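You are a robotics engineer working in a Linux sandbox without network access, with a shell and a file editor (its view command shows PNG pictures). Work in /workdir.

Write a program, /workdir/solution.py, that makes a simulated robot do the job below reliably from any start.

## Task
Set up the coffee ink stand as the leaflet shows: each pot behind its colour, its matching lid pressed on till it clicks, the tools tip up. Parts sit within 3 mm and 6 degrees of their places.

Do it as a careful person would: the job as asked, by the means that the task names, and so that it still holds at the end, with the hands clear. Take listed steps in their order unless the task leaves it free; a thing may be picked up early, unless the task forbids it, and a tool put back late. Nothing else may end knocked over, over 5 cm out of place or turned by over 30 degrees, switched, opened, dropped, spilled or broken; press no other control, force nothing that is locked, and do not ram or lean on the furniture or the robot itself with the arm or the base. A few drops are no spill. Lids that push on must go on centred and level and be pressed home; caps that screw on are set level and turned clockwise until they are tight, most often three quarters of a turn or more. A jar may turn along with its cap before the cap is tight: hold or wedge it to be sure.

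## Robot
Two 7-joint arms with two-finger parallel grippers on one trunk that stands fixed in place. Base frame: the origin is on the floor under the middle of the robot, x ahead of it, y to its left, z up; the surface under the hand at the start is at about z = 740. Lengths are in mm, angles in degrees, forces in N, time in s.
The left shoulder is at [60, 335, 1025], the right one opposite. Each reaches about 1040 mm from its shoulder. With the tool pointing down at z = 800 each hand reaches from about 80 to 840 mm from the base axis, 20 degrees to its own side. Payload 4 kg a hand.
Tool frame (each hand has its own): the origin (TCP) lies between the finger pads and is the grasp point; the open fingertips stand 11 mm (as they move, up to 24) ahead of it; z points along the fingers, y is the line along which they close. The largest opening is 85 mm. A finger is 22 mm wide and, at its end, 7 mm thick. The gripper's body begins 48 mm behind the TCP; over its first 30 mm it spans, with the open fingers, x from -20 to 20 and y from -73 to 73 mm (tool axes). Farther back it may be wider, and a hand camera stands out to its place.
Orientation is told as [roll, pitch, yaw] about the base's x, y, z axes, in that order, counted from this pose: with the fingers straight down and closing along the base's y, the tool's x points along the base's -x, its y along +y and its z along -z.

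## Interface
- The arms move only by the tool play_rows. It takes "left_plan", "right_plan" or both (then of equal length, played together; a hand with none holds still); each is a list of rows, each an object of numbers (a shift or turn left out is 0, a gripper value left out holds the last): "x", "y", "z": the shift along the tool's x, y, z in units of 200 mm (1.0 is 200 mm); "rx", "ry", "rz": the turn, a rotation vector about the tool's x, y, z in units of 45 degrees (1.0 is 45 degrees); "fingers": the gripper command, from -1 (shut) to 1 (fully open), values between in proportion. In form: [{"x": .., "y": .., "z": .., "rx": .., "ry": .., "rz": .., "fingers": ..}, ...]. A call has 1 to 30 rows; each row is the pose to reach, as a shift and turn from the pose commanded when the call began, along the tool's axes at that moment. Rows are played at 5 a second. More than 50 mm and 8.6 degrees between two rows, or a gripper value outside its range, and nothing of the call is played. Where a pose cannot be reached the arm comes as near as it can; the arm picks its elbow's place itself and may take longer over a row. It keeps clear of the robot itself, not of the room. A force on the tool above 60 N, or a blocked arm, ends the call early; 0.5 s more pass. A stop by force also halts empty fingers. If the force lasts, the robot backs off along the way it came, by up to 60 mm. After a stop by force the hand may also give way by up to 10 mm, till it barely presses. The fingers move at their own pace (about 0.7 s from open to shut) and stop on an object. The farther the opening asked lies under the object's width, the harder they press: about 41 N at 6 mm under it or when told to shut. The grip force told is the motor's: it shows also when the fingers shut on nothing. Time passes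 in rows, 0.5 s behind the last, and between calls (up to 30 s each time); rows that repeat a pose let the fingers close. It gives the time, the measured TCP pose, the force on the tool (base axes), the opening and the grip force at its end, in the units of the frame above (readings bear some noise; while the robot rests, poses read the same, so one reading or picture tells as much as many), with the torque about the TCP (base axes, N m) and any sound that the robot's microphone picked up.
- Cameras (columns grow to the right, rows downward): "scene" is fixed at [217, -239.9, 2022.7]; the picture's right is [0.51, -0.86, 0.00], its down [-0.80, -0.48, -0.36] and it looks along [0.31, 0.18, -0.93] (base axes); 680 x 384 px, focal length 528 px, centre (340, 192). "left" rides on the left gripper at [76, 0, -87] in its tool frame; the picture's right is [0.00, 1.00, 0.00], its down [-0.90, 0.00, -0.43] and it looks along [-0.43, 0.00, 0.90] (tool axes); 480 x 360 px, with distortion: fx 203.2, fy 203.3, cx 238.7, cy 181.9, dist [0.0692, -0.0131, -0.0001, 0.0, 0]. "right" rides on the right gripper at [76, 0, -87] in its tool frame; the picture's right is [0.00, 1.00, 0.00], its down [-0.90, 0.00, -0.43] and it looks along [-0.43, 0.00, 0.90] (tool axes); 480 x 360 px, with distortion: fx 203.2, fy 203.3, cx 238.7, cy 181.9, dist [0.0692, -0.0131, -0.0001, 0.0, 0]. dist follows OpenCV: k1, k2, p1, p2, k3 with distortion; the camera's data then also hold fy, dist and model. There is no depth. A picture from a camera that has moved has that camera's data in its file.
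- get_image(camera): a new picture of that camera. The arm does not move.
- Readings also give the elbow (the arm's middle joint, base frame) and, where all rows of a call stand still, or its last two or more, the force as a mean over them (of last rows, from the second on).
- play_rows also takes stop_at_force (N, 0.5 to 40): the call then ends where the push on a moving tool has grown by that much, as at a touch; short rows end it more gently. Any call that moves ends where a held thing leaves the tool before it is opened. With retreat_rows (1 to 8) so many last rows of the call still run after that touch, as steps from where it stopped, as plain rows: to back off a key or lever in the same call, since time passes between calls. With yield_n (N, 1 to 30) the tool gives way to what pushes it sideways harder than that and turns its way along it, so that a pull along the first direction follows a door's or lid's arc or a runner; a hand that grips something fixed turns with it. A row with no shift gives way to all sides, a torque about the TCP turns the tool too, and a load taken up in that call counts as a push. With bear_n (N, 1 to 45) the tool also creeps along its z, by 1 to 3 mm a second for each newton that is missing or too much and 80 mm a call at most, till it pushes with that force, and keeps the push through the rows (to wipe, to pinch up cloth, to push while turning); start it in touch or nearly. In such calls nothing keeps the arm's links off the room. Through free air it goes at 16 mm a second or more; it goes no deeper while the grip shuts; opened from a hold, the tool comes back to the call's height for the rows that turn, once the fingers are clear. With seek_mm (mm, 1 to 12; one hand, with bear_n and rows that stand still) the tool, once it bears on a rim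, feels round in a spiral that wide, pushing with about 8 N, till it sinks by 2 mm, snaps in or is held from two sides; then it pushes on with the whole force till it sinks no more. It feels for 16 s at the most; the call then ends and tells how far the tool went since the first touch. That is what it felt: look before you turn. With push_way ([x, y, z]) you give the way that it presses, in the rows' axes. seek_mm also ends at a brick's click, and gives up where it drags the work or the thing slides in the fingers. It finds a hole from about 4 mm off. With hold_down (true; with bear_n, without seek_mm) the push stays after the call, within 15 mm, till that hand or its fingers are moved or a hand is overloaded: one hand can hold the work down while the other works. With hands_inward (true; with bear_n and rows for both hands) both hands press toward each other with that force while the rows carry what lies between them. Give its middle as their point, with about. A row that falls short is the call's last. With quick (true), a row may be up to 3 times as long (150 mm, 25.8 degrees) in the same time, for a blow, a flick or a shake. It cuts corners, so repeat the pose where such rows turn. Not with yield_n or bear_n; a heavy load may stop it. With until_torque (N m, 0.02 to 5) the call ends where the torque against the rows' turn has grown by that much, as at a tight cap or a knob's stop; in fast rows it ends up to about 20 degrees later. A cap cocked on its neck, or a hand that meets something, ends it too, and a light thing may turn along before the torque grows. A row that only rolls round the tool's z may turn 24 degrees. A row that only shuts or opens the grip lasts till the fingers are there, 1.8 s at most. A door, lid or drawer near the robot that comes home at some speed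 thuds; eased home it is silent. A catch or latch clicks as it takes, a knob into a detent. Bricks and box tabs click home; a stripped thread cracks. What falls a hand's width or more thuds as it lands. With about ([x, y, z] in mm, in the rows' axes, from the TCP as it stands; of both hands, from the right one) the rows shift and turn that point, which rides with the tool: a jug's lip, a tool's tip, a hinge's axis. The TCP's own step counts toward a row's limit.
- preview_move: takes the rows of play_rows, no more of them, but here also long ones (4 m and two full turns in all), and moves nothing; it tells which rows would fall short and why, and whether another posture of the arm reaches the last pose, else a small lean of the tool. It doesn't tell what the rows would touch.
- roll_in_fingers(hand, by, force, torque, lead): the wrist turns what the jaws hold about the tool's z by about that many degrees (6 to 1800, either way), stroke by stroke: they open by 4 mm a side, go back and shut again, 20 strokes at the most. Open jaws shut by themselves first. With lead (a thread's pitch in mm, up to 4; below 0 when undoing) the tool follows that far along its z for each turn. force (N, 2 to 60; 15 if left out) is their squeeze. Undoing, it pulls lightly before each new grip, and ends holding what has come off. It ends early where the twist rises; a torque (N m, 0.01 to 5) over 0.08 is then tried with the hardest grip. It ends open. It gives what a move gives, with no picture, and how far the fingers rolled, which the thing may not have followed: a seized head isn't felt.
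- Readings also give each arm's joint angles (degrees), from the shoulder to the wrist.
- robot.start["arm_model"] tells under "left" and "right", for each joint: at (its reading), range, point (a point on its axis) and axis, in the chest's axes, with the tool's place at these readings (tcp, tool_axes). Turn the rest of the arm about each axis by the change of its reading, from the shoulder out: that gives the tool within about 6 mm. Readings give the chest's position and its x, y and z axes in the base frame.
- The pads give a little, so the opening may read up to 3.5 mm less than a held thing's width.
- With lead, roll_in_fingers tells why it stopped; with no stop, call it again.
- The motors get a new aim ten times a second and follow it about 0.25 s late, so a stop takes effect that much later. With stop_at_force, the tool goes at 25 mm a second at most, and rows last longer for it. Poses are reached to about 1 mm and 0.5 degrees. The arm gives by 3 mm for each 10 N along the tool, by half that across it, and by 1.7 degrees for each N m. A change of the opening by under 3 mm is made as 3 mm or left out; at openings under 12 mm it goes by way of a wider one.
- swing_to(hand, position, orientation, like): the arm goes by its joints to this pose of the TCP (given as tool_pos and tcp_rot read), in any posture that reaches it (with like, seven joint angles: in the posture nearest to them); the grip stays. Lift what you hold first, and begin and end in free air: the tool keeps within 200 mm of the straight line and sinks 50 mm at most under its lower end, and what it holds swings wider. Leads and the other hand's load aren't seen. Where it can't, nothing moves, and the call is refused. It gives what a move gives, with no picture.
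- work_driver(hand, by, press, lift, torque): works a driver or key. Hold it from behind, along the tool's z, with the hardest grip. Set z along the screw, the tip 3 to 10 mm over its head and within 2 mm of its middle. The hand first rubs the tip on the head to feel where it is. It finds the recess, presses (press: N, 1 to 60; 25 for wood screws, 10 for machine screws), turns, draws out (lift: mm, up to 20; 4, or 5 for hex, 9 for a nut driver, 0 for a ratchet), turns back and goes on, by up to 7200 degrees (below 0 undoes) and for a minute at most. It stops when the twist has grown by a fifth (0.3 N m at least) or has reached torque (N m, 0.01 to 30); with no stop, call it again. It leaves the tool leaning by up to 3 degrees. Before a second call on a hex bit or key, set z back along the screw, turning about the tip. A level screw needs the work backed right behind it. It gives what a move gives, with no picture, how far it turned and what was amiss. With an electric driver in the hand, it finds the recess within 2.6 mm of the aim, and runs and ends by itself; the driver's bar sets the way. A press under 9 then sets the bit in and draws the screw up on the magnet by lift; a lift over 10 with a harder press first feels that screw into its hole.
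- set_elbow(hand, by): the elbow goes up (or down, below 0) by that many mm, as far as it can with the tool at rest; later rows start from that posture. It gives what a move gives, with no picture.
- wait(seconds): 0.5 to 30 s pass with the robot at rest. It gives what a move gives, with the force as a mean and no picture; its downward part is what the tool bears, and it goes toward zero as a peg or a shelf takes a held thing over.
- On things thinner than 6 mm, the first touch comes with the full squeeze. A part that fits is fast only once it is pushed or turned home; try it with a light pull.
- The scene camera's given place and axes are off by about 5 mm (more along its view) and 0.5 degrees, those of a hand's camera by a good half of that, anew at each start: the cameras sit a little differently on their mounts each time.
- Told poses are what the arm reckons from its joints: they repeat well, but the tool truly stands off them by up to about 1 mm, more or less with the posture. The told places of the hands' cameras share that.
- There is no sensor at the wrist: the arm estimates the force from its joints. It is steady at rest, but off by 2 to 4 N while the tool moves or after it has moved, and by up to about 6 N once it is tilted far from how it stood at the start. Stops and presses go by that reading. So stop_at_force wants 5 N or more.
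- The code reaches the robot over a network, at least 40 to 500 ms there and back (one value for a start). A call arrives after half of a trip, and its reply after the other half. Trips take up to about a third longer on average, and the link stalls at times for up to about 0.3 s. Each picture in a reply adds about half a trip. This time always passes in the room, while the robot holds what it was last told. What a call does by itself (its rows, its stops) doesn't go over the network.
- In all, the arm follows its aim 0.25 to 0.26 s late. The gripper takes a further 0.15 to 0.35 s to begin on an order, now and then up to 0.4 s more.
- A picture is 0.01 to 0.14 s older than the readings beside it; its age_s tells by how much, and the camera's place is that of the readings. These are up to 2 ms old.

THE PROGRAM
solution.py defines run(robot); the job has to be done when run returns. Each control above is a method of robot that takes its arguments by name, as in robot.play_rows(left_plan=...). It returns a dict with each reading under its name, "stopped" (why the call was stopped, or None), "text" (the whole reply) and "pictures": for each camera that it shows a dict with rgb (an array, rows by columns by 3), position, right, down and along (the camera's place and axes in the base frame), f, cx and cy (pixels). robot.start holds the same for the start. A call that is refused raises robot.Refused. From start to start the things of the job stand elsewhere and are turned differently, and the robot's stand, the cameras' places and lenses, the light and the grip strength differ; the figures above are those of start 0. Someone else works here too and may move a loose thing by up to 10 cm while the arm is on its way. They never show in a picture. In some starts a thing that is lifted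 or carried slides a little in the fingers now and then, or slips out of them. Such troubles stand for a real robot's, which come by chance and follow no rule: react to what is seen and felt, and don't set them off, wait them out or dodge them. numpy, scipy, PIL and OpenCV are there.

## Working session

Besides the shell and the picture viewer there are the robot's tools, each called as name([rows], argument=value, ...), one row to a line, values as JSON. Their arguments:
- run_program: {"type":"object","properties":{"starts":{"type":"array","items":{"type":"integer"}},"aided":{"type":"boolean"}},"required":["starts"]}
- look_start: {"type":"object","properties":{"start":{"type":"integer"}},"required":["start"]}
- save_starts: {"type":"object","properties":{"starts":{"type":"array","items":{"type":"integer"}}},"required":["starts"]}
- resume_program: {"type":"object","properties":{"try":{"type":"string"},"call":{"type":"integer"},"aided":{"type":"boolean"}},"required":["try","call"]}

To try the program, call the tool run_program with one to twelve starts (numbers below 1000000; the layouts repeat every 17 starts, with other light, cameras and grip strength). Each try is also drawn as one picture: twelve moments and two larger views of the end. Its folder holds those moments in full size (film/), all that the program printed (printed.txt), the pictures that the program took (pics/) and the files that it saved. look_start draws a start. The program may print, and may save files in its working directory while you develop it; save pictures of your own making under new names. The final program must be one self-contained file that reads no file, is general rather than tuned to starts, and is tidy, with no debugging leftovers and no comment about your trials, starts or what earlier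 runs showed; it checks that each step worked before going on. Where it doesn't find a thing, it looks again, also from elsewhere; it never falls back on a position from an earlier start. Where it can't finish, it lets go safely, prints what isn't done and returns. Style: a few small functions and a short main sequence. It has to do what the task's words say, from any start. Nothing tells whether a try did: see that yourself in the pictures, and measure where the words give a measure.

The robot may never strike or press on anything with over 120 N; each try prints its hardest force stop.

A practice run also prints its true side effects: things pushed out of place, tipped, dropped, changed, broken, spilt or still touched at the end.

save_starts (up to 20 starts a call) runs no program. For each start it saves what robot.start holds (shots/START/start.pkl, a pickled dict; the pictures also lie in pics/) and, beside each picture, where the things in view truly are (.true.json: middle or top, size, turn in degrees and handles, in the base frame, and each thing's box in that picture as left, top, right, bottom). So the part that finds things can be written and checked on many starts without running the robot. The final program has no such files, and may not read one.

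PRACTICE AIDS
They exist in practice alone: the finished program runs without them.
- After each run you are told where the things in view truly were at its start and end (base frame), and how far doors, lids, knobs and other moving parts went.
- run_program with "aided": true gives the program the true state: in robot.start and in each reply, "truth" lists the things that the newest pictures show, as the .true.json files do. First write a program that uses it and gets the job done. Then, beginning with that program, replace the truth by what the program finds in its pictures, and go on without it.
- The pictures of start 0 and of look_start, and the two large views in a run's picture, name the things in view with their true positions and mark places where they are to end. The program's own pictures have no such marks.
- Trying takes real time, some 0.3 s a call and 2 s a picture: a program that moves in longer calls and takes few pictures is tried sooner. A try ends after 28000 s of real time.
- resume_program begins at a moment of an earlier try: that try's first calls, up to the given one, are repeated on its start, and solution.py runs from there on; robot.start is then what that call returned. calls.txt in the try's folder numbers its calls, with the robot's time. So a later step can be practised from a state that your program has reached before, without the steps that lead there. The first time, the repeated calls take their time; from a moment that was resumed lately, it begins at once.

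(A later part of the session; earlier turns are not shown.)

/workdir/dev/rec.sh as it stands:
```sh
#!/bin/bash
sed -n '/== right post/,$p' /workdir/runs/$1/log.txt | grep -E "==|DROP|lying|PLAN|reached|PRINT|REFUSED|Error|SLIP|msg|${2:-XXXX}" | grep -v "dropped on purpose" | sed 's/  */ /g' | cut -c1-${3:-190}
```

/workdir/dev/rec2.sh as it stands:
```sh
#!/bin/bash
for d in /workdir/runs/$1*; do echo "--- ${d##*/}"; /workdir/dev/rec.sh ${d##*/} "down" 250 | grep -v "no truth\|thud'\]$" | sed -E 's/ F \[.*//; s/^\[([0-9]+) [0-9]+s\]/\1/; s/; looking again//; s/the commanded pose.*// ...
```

run_program(starts=[105,108,110,112,115,18], aided=true)

```text
start 105: the program ran to its end; ended at 1766 s after 1406 calls; force stops 0; side effects: none; picture: runs/034_start105/film.png
truly, at the start (base frame, mm): pale coffee ink pot middle [615.0, 120.0, 768.0], turned -90.0 degrees; light coffee ink pot middle [516.0, 54.0, 768.0], turned 113.0 degrees; strong coffee ink pot middle [535.0, 120.0, 768.0], turned -90.0 degrees; dark coffee ink pot middle [610.0, 54.0, 768.0], turned -118.0 degrees; rail post middle [695.0, 30.0, 784.0], turned -90.0 degrees; rail post middle [695.0, -30.0, 784.0], turned -90.0 degrees; tool rail middle [760.0, 0.0, 762.0], turned -90.0 degrees; inking fork middle [695.0, -340.0, 825.0], turned -90.0 degrees; wash brush middle [695.0, -270.0, 828.0], turned -90.0 degrees; dip pen middle [695.0, -210.0, 826.0], turned -90.0 degrees; pot lid middle [535.0, -420.0, 755.0], turned -90.0 degrees; pot lid middle [615.0, -420.0, 755.0], turned -90.0 degrees; pot lid middle [615.0, -340.0, 755.0], turned -90.0 degrees; pot lid middle [535.0, -340.0, 755.0], turned -90.0 degrees; ink stand base middle [565.0, -150.0, 760.0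], turned -90.0 degrees; ink stand project board middle [635.0, -150.0, 764.0], turned -90.0 degrees
truly, at the end (base frame, mm): pale coffee ink pot middle [542.0, -67.0, 776.0], turned -90.0 degrees; light coffee ink pot middle [542.0, -123.0, 776.0], turned 113.0 degrees; strong coffee ink pot middle [541.0, -178.0, 776.0], turned -90.0 degrees; dark coffee ink pot middle [541.0, -233.0, 776.0], turned -118.0 degrees; rail post middle [600.0, -59.0, 792.0], turned -90.0 degrees; rail post middle [599.0, -243.0, 792.0], turned -90.0 degrees; tool rail middle [599.0, -151.0, 818.0], turned -90.0 degrees; inking fork middle [598.0, -103.0, 833.0], turned -90.0 degrees; wash brush middle [600.0, -150.0, 836.0], turned -41.0 degrees; dip pen middle [600.0, -199.0, 834.0], turned -81.0 degrees; pot lid middle [542.0, -67.0, 794.0], turned -90.0 degrees; pot lid middle [542.0, -123.0, 794.0], turned -90.0 degrees; pot lid middle [541.0, -178.0, 795.0], turned -90.0 degrees; pot lid middle [541.0, -233.0, 794.0], turned -90.0 degrees; yellow t-shirt middle [669.0, -683.0, 774.0], its own corners (two of the hem, then the upper outer ends) [[738.0, -683.0, 742.0], [681.0, -683.0, 741.0], [640.0, -589.0, 741.0], [728.0, -765.0, 745.0]], the middle of its top edge [578.0, -678.0, 741.0], 21% lying open; ink stand base middle [565.0, -150.0, 760.0], turned -90.0 degrees
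The stand is set up.

start 108: the program ran to its end; ended at 2550 s after 1820 calls; force stops 0; side effects: none; picture: runs/034_start108/film.png
truly, at the start (base frame, mm): pale coffee ink pot middle [615.0, 270.0, 768.0], turned -90.0 degrees; light coffee ink pot middle [535.0, 190.0, 768.0], turned -90.0 degrees; strong coffee ink pot middle [535.0, 270.0, 768.0], turned -90.0 degrees; dark coffee ink pot middle [615.0, 190.0, 768.0], turned -90.0 degrees; rail post middle [695.0, 180.0, 784.0], turned -90.0 degrees; rail post middle [695.0, 120.0, 784.0], turned -90.0 degrees; tool rail middle [760.0, 150.0, 762.0], turned -90.0 degrees; inking fork middle [695.0, -190.0, 825.0], turned -90.0 degrees; wash brush middle [695.0, -120.0, 828.0], turned -90.0 degrees; dip pen middle [695.0, -60.0, 826.0], turned -90.0 degrees; pot lid middle [535.0, -270.0, 755.0], turned -90.0 degrees; pot lid middle [615.0, -270.0, 755.0], turned -90.0 degrees; pot lid middle [596.0, -189.0, 755.0], turned 19.0 degrees; pot lid middle [535.0, -190.0, 755.0], turned -90.0 degrees; ink stand base middle [565.0, 0.0, 760.0], turned -90.0 degrees; ink stand project board middle [635.0, 0.0, 764.0], turned -90.0 degrees
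truly, at the end (base frame, mm): pale coffee ink pot middle [541.0, 82.0, 776.0], turned -89.0 degrees; light coffee ink pot middle [542.0, 28.0, 776.0], turned -90.0 degrees; strong coffee ink pot middle [542.0, -27.0, 776.0], turned -90.0 degrees; dark coffee ink pot middle [542.0, -82.0, 776.0], turned -89.0 degrees; rail post middle [599.0, -92.0, 792.0], turned -50.0 degrees; rail post middle [600.0, 92.0, 792.0], turned -74.0 degrees; tool rail middle [599.0, 0.0, 818.0], turned -90.0 degrees; inking fork middle [599.0, 48.0, 833.0], turned -90.0 degrees; wash brush middle [599.0, 0.0, 836.0], turned -108.0 degrees; dip pen middle [599.0, -47.0, 834.0], turned 153.0 degrees; pot lid middle [541.0, 82.0, 794.0], turned -89.0 degrees; pot lid middle [542.0, 28.0, 794.0], turned -90.0 degrees; pot lid middle [542.0, -27.0, 794.0], turned 18.0 degrees; pot lid middle [542.0, -82.0, 794.0], turned -89.0 degrees; yellow t-shirt middle [669.0, -533.0, 774.0], its own corners (two of the hem, then the upper outer ends) [[738.0, -533.0, 742.0], [681.0, -533.0, 741.0], [640.0, -439.0, 741.0], [728.0, -615.0, 745.0]], the middle of its top edge [578.0, -528.0, 741.0], 21% lying open; ink stand base middle [566.0, 0.0, 760.0], turned -90.0 degrees
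The stand is set up.

start 110: the program ran to its end; ended at 2245 s after 1551 calls; force stops 0; side effects: none; picture: runs/034_start110/film.png
truly, at the start (base frame, mm): pale coffee ink pot middle [615.0, 220.0, 768.0], turned -90.0 degrees; light coffee ink pot middle [535.0, 140.0, 768.0], turned -90.0 degrees; strong coffee ink pot middle [535.0, 220.0, 768.0], turned -90.0 degrees; dark coffee ink pot middle [615.0, 140.0, 768.0], turned -90.0 degrees; rail post middle [695.0, 130.0, 784.0], turned -90.0 degrees; rail post middle [695.0, 70.0, 784.0], turned -90.0 degrees; tool rail middle [760.0, 100.0, 762.0], turned -90.0 degrees; inking fork middle [695.0, -240.0, 825.0], turned -90.0 degrees; wash brush middle [695.0, -170.0, 828.0], turned -90.0 degrees; dip pen middle [695.0, -110.0, 826.0], turned -90.0 degrees; pot lid middle [535.0, -320.0, 755.0], turned -90.0 degrees; pot lid middle [599.0, -313.0, 755.0], turned -100.0 degrees; pot lid middle [615.0, -240.0, 755.0], turned -90.0 degrees; pot lid middle [552.0, -222.0, 755.0], turned -90.0 degrees; ink stand base middle [565.0, -50.0, 760.0], turned -90.0 degrees; ink stand project board middle [635.0, -50.0, 764.0], turned -90.0 degrees
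truly, at the end (base frame, mm): pale coffee ink pot middle [541.0, 33.0, 776.0], turned -90.0 degrees; light coffee ink pot middle [541.0, -23.0, 776.0], turned -90.0 degrees; strong coffee ink pot middle [541.0, -78.0, 776.0], turned -89.0 degrees; dark coffee ink pot middle [541.0, -133.0, 776.0], turned -94.0 degrees; rail post middle [599.0, 42.0, 792.0], turned 64.0 degrees; rail post middle [600.0, -142.0, 792.0], turned -87.0 degrees; tool rail middle [811.0, 105.0, 750.0], turned -90.0 degrees; inking fork middle [695.0, -240.0, 825.0], turned -90.0 degrees; wash brush middle [695.0, -170.0, 828.0], turned -90.0 degrees; dip pen middle [695.0, -110.0, 826.0], turned -90.0 degrees; pot lid middle [541.0, 33.0, 794.0], turned -90.0 degrees; pot lid middle [541.0, -23.0, 794.0], turned -100.0 degrees; pot lid middle [541.0, -78.0, 794.0], turned -90.0 degrees; pot lid middle [541.0, -133.0, 794.0], turned -90.0 degrees; yellow t-shirt middle [669.0, -583.0, 774.0], its own corners (two of the hem, then the upper outer ends) [[738.0, -583.0, 742.0], [681.0, -583.0, 741.0], [641.0, -489.0, 741.0], [728.0, -665.0, 745.0]], the middle of its top edge [578.0, -577.0, 741.0], 21% lying open; ink stand base middle [565.0, -50.0, 760.0], turned -90.0 degrees
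Stopped: the rail could not be put in its place.
Not in place: rail, pen, brush, fork.

start 112: the program ran to its end; ended at 1624 s after 1330 calls; force stops 0; side effects: none; picture: runs/034_start112/film.png
truly, at the start (base frame, mm): pale coffee ink pot middle [615.0, 220.0, 768.0], turned -90.0 degrees; light coffee ink pot middle [525.0, 152.0, 768.0], turned -135.0 degrees; strong coffee ink pot middle [535.0, 220.0, 768.0], turned -90.0 degrees; dark coffee ink pot middle [629.0, 156.0, 768.0], turned -166.0 degrees; rail post middle [695.0, 130.0, 784.0], turned -90.0 degrees; rail post middle [695.0, 70.0, 784.0], turned -90.0 degrees; tool rail middle [760.0, 100.0, 762.0], turned -90.0 degrees; inking fork middle [695.0, -240.0, 825.0], turned -90.0 degrees; wash brush middle [695.0, -170.0, 828.0], turned -90.0 degrees; dip pen middle [695.0, -110.0, 826.0], turned -90.0 degrees; pot lid middle [535.0, -320.0, 755.0], turned -90.0 degrees; pot lid middle [615.0, -320.0, 755.0], turned -90.0 degrees; pot lid middle [615.0, -240.0, 755.0], turned -90.0 degrees; pot lid middle [535.0, -240.0, 755.0], turned -90.0 degrees; ink stand base middle [565.0, -50.0, 760.0], turned -90.0 degrees; ink stand project board middle [635.0, -50.0, 764.0], turned -90.0 degrees
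truly, at the end (base frame, mm): pale coffee ink pot middle [540.0, 33.0, 776.0], turned -88.0 degrees; light coffee ink pot middle [540.0, -23.0, 776.0], turned -135.0 degrees; strong coffee ink pot middle [540.0, -78.0, 776.0], turned -91.0 degrees; dark coffee ink pot middle [541.0, -132.0, 776.0], turned -165.0 degrees; rail post middle [599.0, 42.0, 792.0], turned 137.0 degrees; rail post middle [598.0, -142.0, 792.0], turned -90.0 degrees; tool rail middle [599.0, -50.0, 818.0], turned -90.0 degrees; inking fork middle [600.0, -3.0, 833.0], turned -90.0 degrees; wash brush middle [599.0, -50.0, 836.0], turned -82.0 degrees; dip pen middle [598.0, -98.0, 834.0], turned -99.0 degrees; pot lid middle [540.0, 33.0, 795.0], turned -90.0 degrees; pot lid middle [540.0, -23.0, 794.0], turned -90.0 degrees; pot lid middle [540.0, -78.0, 794.0], turned -90.0 degrees; pot lid middle [541.0, -132.0, 794.0], turned -90.0 degrees; yellow t-shirt middle [669.0, -583.0, 774.0], its own corners (two of the hem, then the upper outer ends) [[738.0, -583.0, 742.0], [681.0, -583.0, 741.0], [640.0, -489.0, 741.0], [728.0, -665.0, 745.0]], the middle of its top edge [578.0, -578.0, 741.0], 21% lying open; ink stand base middle [565.0, -50.0, 760.0], turned -90.0 degrees
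The stand is set up.

start 115: the program ran to its end; ended at 2490 s after 1602 calls; force stops 0; side effects: none; picture: runs/034_start115/film.png
truly, at the start (base frame, mm): pale coffee ink pot middle [615.0, 170.0, 768.0], turned -90.0 degrees; light coffee ink pot middle [535.0, 90.0, 768.0], turned -90.0 degrees; strong coffee ink pot middle [535.0, 170.0, 768.0], turned -90.0 degrees; dark coffee ink pot middle [615.0, 90.0, 768.0], turned -90.0 degrees; rail post middle [695.0, 80.0, 784.0], turned -90.0 degrees; rail post middle [695.0, 20.0, 784.0], turned -90.0 degrees; tool rail middle [760.0, 50.0, 762.0], turned -90.0 degrees; inking fork middle [695.0, -290.0, 825.0], turned -90.0 degrees; wash brush middle [695.0, -220.0, 828.0], turned -90.0 degrees; dip pen middle [695.0, -160.0, 826.0], turned -90.0 degrees; pot lid middle [519.0, -384.0, 755.0], turned 67.0 degrees; pot lid middle [615.0, -370.0, 755.0], turned -90.0 degrees; pot lid middle [599.0, -272.0, 755.0], turned 13.0 degrees; pot lid middle [532.0, -281.0, 755.0], turned -127.0 degrees; ink stand base middle [565.0, -100.0, 760.0], turned -90.0 degrees; ink stand project board middle [635.0, -100.0, 764.0], turned -90.0 degrees
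truly, at the end (base frame, mm): pale coffee ink pot middle [553.0, -16.0, 782.0], turned -77.0 degrees; light coffee ink pot middle [549.0, -67.0, 776.0], turned -76.0 degrees; strong coffee ink pot middle [548.0, -122.0, 776.0], turned -99.0 degrees; dark coffee ink pot middle [547.0, -177.0, 776.0], turned -85.0 degrees; rail post middle [608.0, -3.0, 792.0], turned -136.0 degrees; tool rail middle [605.0, -93.0, 800.0], turned -91.0 degrees; inking fork middle [701.0, -285.0, 825.0], turned -90.0 degrees; wash brush middle [703.0, -216.0, 828.0], turned -97.0 degrees; dip pen middle [701.0, -156.0, 826.0], turned -100.0 degrees; pot lid middle [564.0, -26.0, 792.0], turned 78.0 degrees; pot lid middle [549.0, -67.0, 794.0], turned -76.0 degrees; pot lid middle [548.0, -122.0, 794.0], turned 3.0 degrees; pot lid middle [547.0, -177.0, 794.0], turned -122.0 degrees; yellow t-shirt middle [669.0, -633.0, 774.0], its own corners (two of the hem, then the upper outer ends) [[738.0, -633.0, 742.0], [681.0, -633.0, 741.0], [641.0, -539.0, 741.0], [728.0, -715.0, 745.0]], the middle of its top edge [578.0, -627.0, 741.0], 21% lying open; ink stand base middle [573.0, -95.0, 760.0], turned -91.0 degrees
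Stopped: the rail could not be put in its place.
Not in place: rail, pen, brush, fork.

start 18: the program ran to its end; ended at 2569 s after 1705 calls; force stops 0; side effects: none; picture: runs/034_start18/film.png
truly, at the start (base frame, mm): pale coffee ink pot middle [615.0, 270.0, 768.0], turned -90.0 degrees; light coffee ink pot middle [549.0, 190.0, 768.0], turned 165.0 degrees; strong coffee ink pot middle [535.0, 270.0, 768.0], turned -90.0 degrees; dark coffee ink pot middle [630.0, 209.0, 768.0], turned -56.0 degrees; rail post middle [695.0, 180.0, 784.0], turned -90.0 degrees; rail post middle [695.0, 120.0, 784.0], turned -90.0 degrees; tool rail middle [760.0, 150.0, 762.0], turned -90.0 degrees; inking fork middle [695.0, -190.0, 825.0], turned -90.0 degrees; wash brush middle [695.0, -120.0, 828.0], turned -90.0 degrees; dip pen middle [695.0, -60.0, 826.0], turned -90.0 degrees; pot lid middle [535.0, -270.0, 755.0], turned -90.0 degrees; pot lid middle [615.0, -270.0, 755.0], turned -90.0 degrees; pot lid middle [615.0, -190.0, 755.0], turned -90.0 degrees; pot lid middle [535.0, -190.0, 755.0], turned -90.0 degrees; ink stand base middle [565.0, 0.0, 760.0], turned -90.0 degrees; ink stand project board middle [635.0, 0.0, 764.0], turned -90.0 degrees
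truly, at the end (base frame, mm): pale coffee ink pot middle [537.0, 82.0, 776.0], turned -90.0 degrees; light coffee ink pot middle [538.0, 26.0, 776.0], turned 168.0 degrees; strong coffee ink pot middle [538.0, -29.0, 776.0], turned -91.0 degrees; dark coffee ink pot middle [538.0, -84.0, 776.0], turned -56.0 degrees; rail post middle [597.0, -93.0, 792.0], turned -90.0 degrees; rail post middle [263.0, 294.0, 748.0], turned -174.0 degrees; tool rail middle [759.0, 150.0, 762.0], turned -90.0 degrees; inking fork middle [693.0, -190.0, 825.0], turned -90.0 degrees; wash brush middle [693.0, -120.0, 828.0], turned -90.0 degrees; dip pen middle [693.0, -60.0, 826.0], turned -90.0 degrees; pot lid middle [538.0, 82.0, 795.0], turned -90.0 degrees; pot lid middle [538.0, 26.0, 794.0], turned -90.0 degrees; pot lid middle [538.0, -29.0, 794.0], turned -90.0 degrees; pot lid middle [538.0, -84.0, 794.0], turned -89.0 degrees; yellow t-shirt middle [669.0, -533.0, 774.0], its own corners (two of the hem, then the upper outer ends) [[738.0, -533.0, 742.0], [681.0, -533.0, 741.0], [641.0, -439.0, 741.0], [728.0, -615.0, 745.0]], the middle of its top edge [578.0, -527.0, 741.0], 21% lying open; ink stand base middle [562.0, -1.0, 760.0], turned -90.0 degrees
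Stopped: the left post could not be put in its place.
Not in place: left post, rail, pen, brush, fork.
```

```bash
cd /workdir; for s in 110 115 18; do dev/rec2.sh 034_start$s 48 | cut -c1-135; done
```

```text
--- 034_start110
390 == right post
421 DROP at [125.2 120.1 95.8]
471 down 7 False [ 0.4 -0.6 0.5]
478 == left post
501 DROP at [125.3 180.2 98.5]
599 lying right 591 true [136.1 146. 21.2] tilt 90 yaw -170.0
612 lying left 604 true [135. 144.5 21.5] tilt 90 yaw -170.0 err [0.4 1.4 0.7] lean 90.1 head -81
624 lying left 616 true [135. 144.5 21.5] tilt 90 yaw -170.0 err [0.5 1.7 0.7] lean 89.3 head 99
624 PLAN left shift [134.1 155.8 42.9 0.3 -0.6 99.1]
629 reached [ 0.1 -0.3 1.3]
631 msg left [698.4, 106.6, 814.7] ['stopped in row 4 (left hand): the held thing left the tool; 
631 PRINT left post: the left arm fell short (stopped in row 4 (left hand): the held thing left the tool)
657 lying left 649 true [130. 148.5 21.5] tilt 90 yaw -170.0
683 lying left 675 true [130. 148.5 21.5] tilt 90 yaw -170.0 err [0.2 1.8 0.7] lean 89.1 head 100
695 lying left 687 true [130. 148.5 21.5] tilt 90 yaw -170.0 err [ 6.7 -0. -13.5] lean 89.9 head 101
695 PLAN left drag [135.7 153.3 32.6 0. 0. 11.2]
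700 reached [-0.1 -0.6 24.2]
715 lying left 707 true [143. 151.5 21.5] tilt 90 yaw -170.0 err [-0.2 0.9 0.7] lean 89.7 head 100
715 PLAN left shift [142.9 152.3 42.8 0.3 -0.2 99.9]
723 reached [-0. 0.7 1.5]
726 msg left [687.2, 111.0, 923.8] ['stopped in row 4 (left hand): the held thing left the tool; 
726 PRINT left post: the left arm fell short (stopped in row 4 (left hand): the held thing left the tool)
819 lying right 811 true [143.1 158. 21.1] tilt 90 yaw 8.0
832 lying left 824 true [142. 156.5 21.5] tilt 90 yaw 8.0 err [0.4 0.6 0.8] lean 89.2 head 99
844 lying left 836 true [142. 156.5 21.5] tilt 90 yaw 8.0 err [0.6 0.6 0.4] lean 89.5 head -82
844 PLAN left drag [141.4 167.2 46.3 -0.6 0.3 7.9]
849 reached [-1.1 -0.5 10.6]
864 lying left 856 true [173. 160.3 7.3] tilt 90 yaw -179.0 err [5.4 1.1 0.7] lean 89.9 head 91
864 PLAN left drag [178. 181.2 32.6 -0. 0. 0.9]
869 reached [ 0.3 -0.1 11.9]
884 lying left 876 true [154. 160.4 7.4] tilt 90 yaw 0.0 err [-1. 0.8 0.6] lean 89.9 head 91
884 PLAN left drag [153. 161.2 32.6 -0. 0. 0.4]
889 reached [-1.2 0.5 10.3]
904 lying left 896 true [164. 160.4 7.4] tilt 90 yaw 0.0
904 PRINT left post: the left post could not be taken up
997 lying right 989 true [165.1 161.9 7. ] tilt 90 yaw 0.0
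1036 lying left 1028 true [164. 160.4 7.4] tilt 90 yaw 0.0 err [-0.6 1.1 0.6] lean 90.2 head -92
1048 lying left 1040 true [164. 160.4 7.4] tilt 90 yaw 0.0
1048 PLAN left drag [164.4 189.7 31.1 20. 0. 177.9]
1053 reached [ 0. -0.1 9.7]
1068 lying left 1060 true [178. 159.3 7.3] tilt 90 yaw -180.0 err [0.4 1. 0.7] lean 89.9 head 91
1068 PLAN left shift [177.9 180.1 28.6 0. 0. 91.3]
1077 reached [-0.3 0.4 1.4]
1080 msg left [690.4, 147.3, 989.3] ['heard: thud', 'stopped in row 6 (left hand): the held thing left the tool; 
1080 PRINT left post: the left arm fell short (stopped in row 6 (left hand): the held thing left the tool)
1106 lying left 1098 true [137.9 132.5 21.5] tilt 90 yaw -179.0
1132 lying left 1124 true [137.9 132.5 21.5] tilt 90 yaw -179.0 err [0.2 1.1 0.4] lean 89.1 head -90
1144 lying left 1136 true [137.9 132.5 21.5] tilt 90 yaw -179.0 err [0.1 1.1 0.6] lean 89.2 head 91
--- 034_start115
357 == right post
389 DROP at [125. 120.4 96.3]
439 down 7 False [ 0.4 -0.2 0.6]
446 == left post
469 DROP at [125.2 180.5 88.2]
523 down 7 True [0.2 0.8 0.6]
530 == rail
549 DROP at [190.2 160.9 74.7]
593 SLIP rail 4.2s after grip, at [646.5 -83.8 863.5] change [-0. 0.6 -2.7 0. 0. ] now [645.0, -96.0, 844.0] 0 -90.0 
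602 SLIP rail 12.0s after grip, at [607.2 -84.3 832.6] change [ 0.5 -0.3 -0.1 3. 0. ] now [606.0, -96.0, 813.0] 3 -90.0 touch
602 down 7 False [-0.2 -2. -1.4]
700 lying right 692 true [32.4 3.5 50.1] tilt 13 yaw -91.0
791 PRINT rail: the rail was not found
817 lying left 809 true [31.7 1.1 50.3] tilt 13 yaw -91.0
908 PRINT rail: the rail was not found
1009 lying left 1001 true [31.7 1.1 50.3] tilt 13 yaw -91.0
1100 PRINT rail: the rail was not found
1201 lying left 1193 true [31.7 1.1 50.3] tilt 13 yaw -91.0
1292 PRINT rail: the rail was not found
1318 lying right 1310 true [32.4 3.5 50.1] tilt 13 yaw -91.0
1409 PRINT rail: the rail was not found
1510 lying right 1502 true [32.4 3.5 50.1] tilt 13 yaw -91.0
1601 PRINT rail: the rail was not found
1601 PRINT Stopped: the rail could not be put in its place.
1602 PRINT Not in place: rail, pen, brush, fork.
--- 034_start18
395 == right post
426 DROP at [124.7 120.2 89.7]
479 down 7 False [-0.3 -0.6 0.6]
486 == left post
565 lying right 557 true [-301.2 293.5 -0.8] tilt 90 yaw -174.0
656 lying left 648 true [-301.6 293.3 -0.5] tilt 90 yaw -174.0 err [ 4.2 -14.5 8.5] lean 89.9 head 104
668 lying left 660 true [-301.6 293.3 -0.5] tilt 90 yaw -174.0 err [-0.1 0.3 0.9] lean 88.4 head -85
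668 PLAN left shift [-301.8 294.3 21. 0. 1.7 95. ]
671 msg left [263.3, 294.2, 838.8] ['left hand out of reach, : row 6 (row 6: joint 4 at its end (1 is at the shoulder); short by 30.0 m
671 PRINT left post: the left arm fell short (out of reach)
764 lying right 756 true [-301.2 293.5 -0.8] tilt 90 yaw -174.0
855 lying left 847 true [-301.6 293.3 -0.5] tilt 90 yaw -174.0 err [ 1.1 -1.7 8.5] lean 90.1 head -85
867 lying left 859 true [-301.6 293.3 -0.5] tilt 90 yaw -174.0 err [-0.1 0.2 0.9] lean 89.3 head -85
867 PLAN left shift [-301.6 293.8 21. 0.4 0.8 95.1]
870 msg left [263.0, 294.4, 831.0] ['left hand out of reach, : row 6 (row 6: joint 4 at its end (1 is at the shoulder); short by 21.0 m
870 PRINT left post: the left arm fell short (out of reach)
896 lying left 888 true [-301.6 293.3 -0.5] tilt 90 yaw -174.0
974 lying left 966 true [-301.6 293.3 -0.5] tilt 90 yaw -174.0 err [ 1. -1.6 8.5] lean 90.1 head -85
986 lying left 978 true [-301.6 293.3 -0.5] tilt 90 yaw -174.0 err [-0. 0.6 0.8] lean 88.7 head 95
986 PLAN left shift [-301.6 293.5 20.9 0.1 -1.2 95.2]
989 msg left [264.0, 294.3, 829.3] ['left hand out of reach, : row 6 (row 6: joint 4 at its end (1 is at the shoulder); short by 20.0 m
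989 PRINT left post: the left arm fell short (out of reach)
1082 lying right 1074 true [-301.2 293.5 -0.8] tilt 90 yaw -174.0
1173 lying left 1165 true [-301.6 293.3 -0.5] tilt 90 yaw -174.0 err [ 1.1 -2.6 8.5] lean 90.1 head -84
1185 lying left 1177 true [-301.6 293.3 -0.5] tilt 90 yaw -174.0 err [0. 0.4 1. ] lean 89.3 head -85
1185 PLAN left shift [-301.6 294. 21.1 0.1 0.8 95.1]
1188 msg left [263.3, 294.8, 836.6] ['left hand out of reach, : row 6 (row 6: joint 4 at its end (1 is at the shoulder); short by 27.0 
1188 PRINT left post: the left arm fell short (out of reach)
1281 lying right 1273 true [-301.2 293.5 -0.8] tilt 90 yaw -174.0
1372 PRINT left post: the left post was not found
1398 lying left 1390 true [-301.6 293.3 -0.5] tilt 90 yaw -174.0
1476 lying left 1468 true [-301.6 293.3 -0.5] tilt 90 yaw -174.0 err [ 1.2 -2.5 8.5] lean 90.1 head -85
1488 lying left 1480 true [-301.6 293.3 -0.5] tilt 90 yaw -174.0 err [-0.1 0.3 1. ] lean 88.8 head -85
1488 PLAN left shift [-301.7 294.1 21.1 0.1 1.3 95. ]
1491 msg left [262.5, 294.3, 838.3] ['left hand out of reach, : row 6 (row 6: joint 4 at its end (1 is at the shoulder); short by 29.0 
1491 PRINT left post: the left arm fell short (out of reach)
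1584 lying right 1576 true [-301.2 293.5 -0.8] tilt 90 yaw -174.0
1675 lying left 1667 true [-301.6 293.3 -0.5] tilt 90 yaw -174.0 err [ 5.1 -13.4 8.5] lean 89.9 head 105
1687 lying left 1679 true [-301.6 293.3 -0.5] tilt 90 yaw -174.0 err [0. 0.2 1. ] lean 88.8 head -85
1687 PLAN left shift [-301.5 294. 21.1 0.3 1.3 95.1]
1690 msg left [263.3, 294.2, 830.4] ['left hand out of reach, : row 6 (row 6: joint 4 at its end (1 is at the shoulder); short by 21.0 
1690 PRINT left post: the left arm fell short (out of reach)
1704 PRINT Stopped: the left post could not be put in its place.
1705 PRINT Not in place: left post, rail, pen, brush, fork.
```

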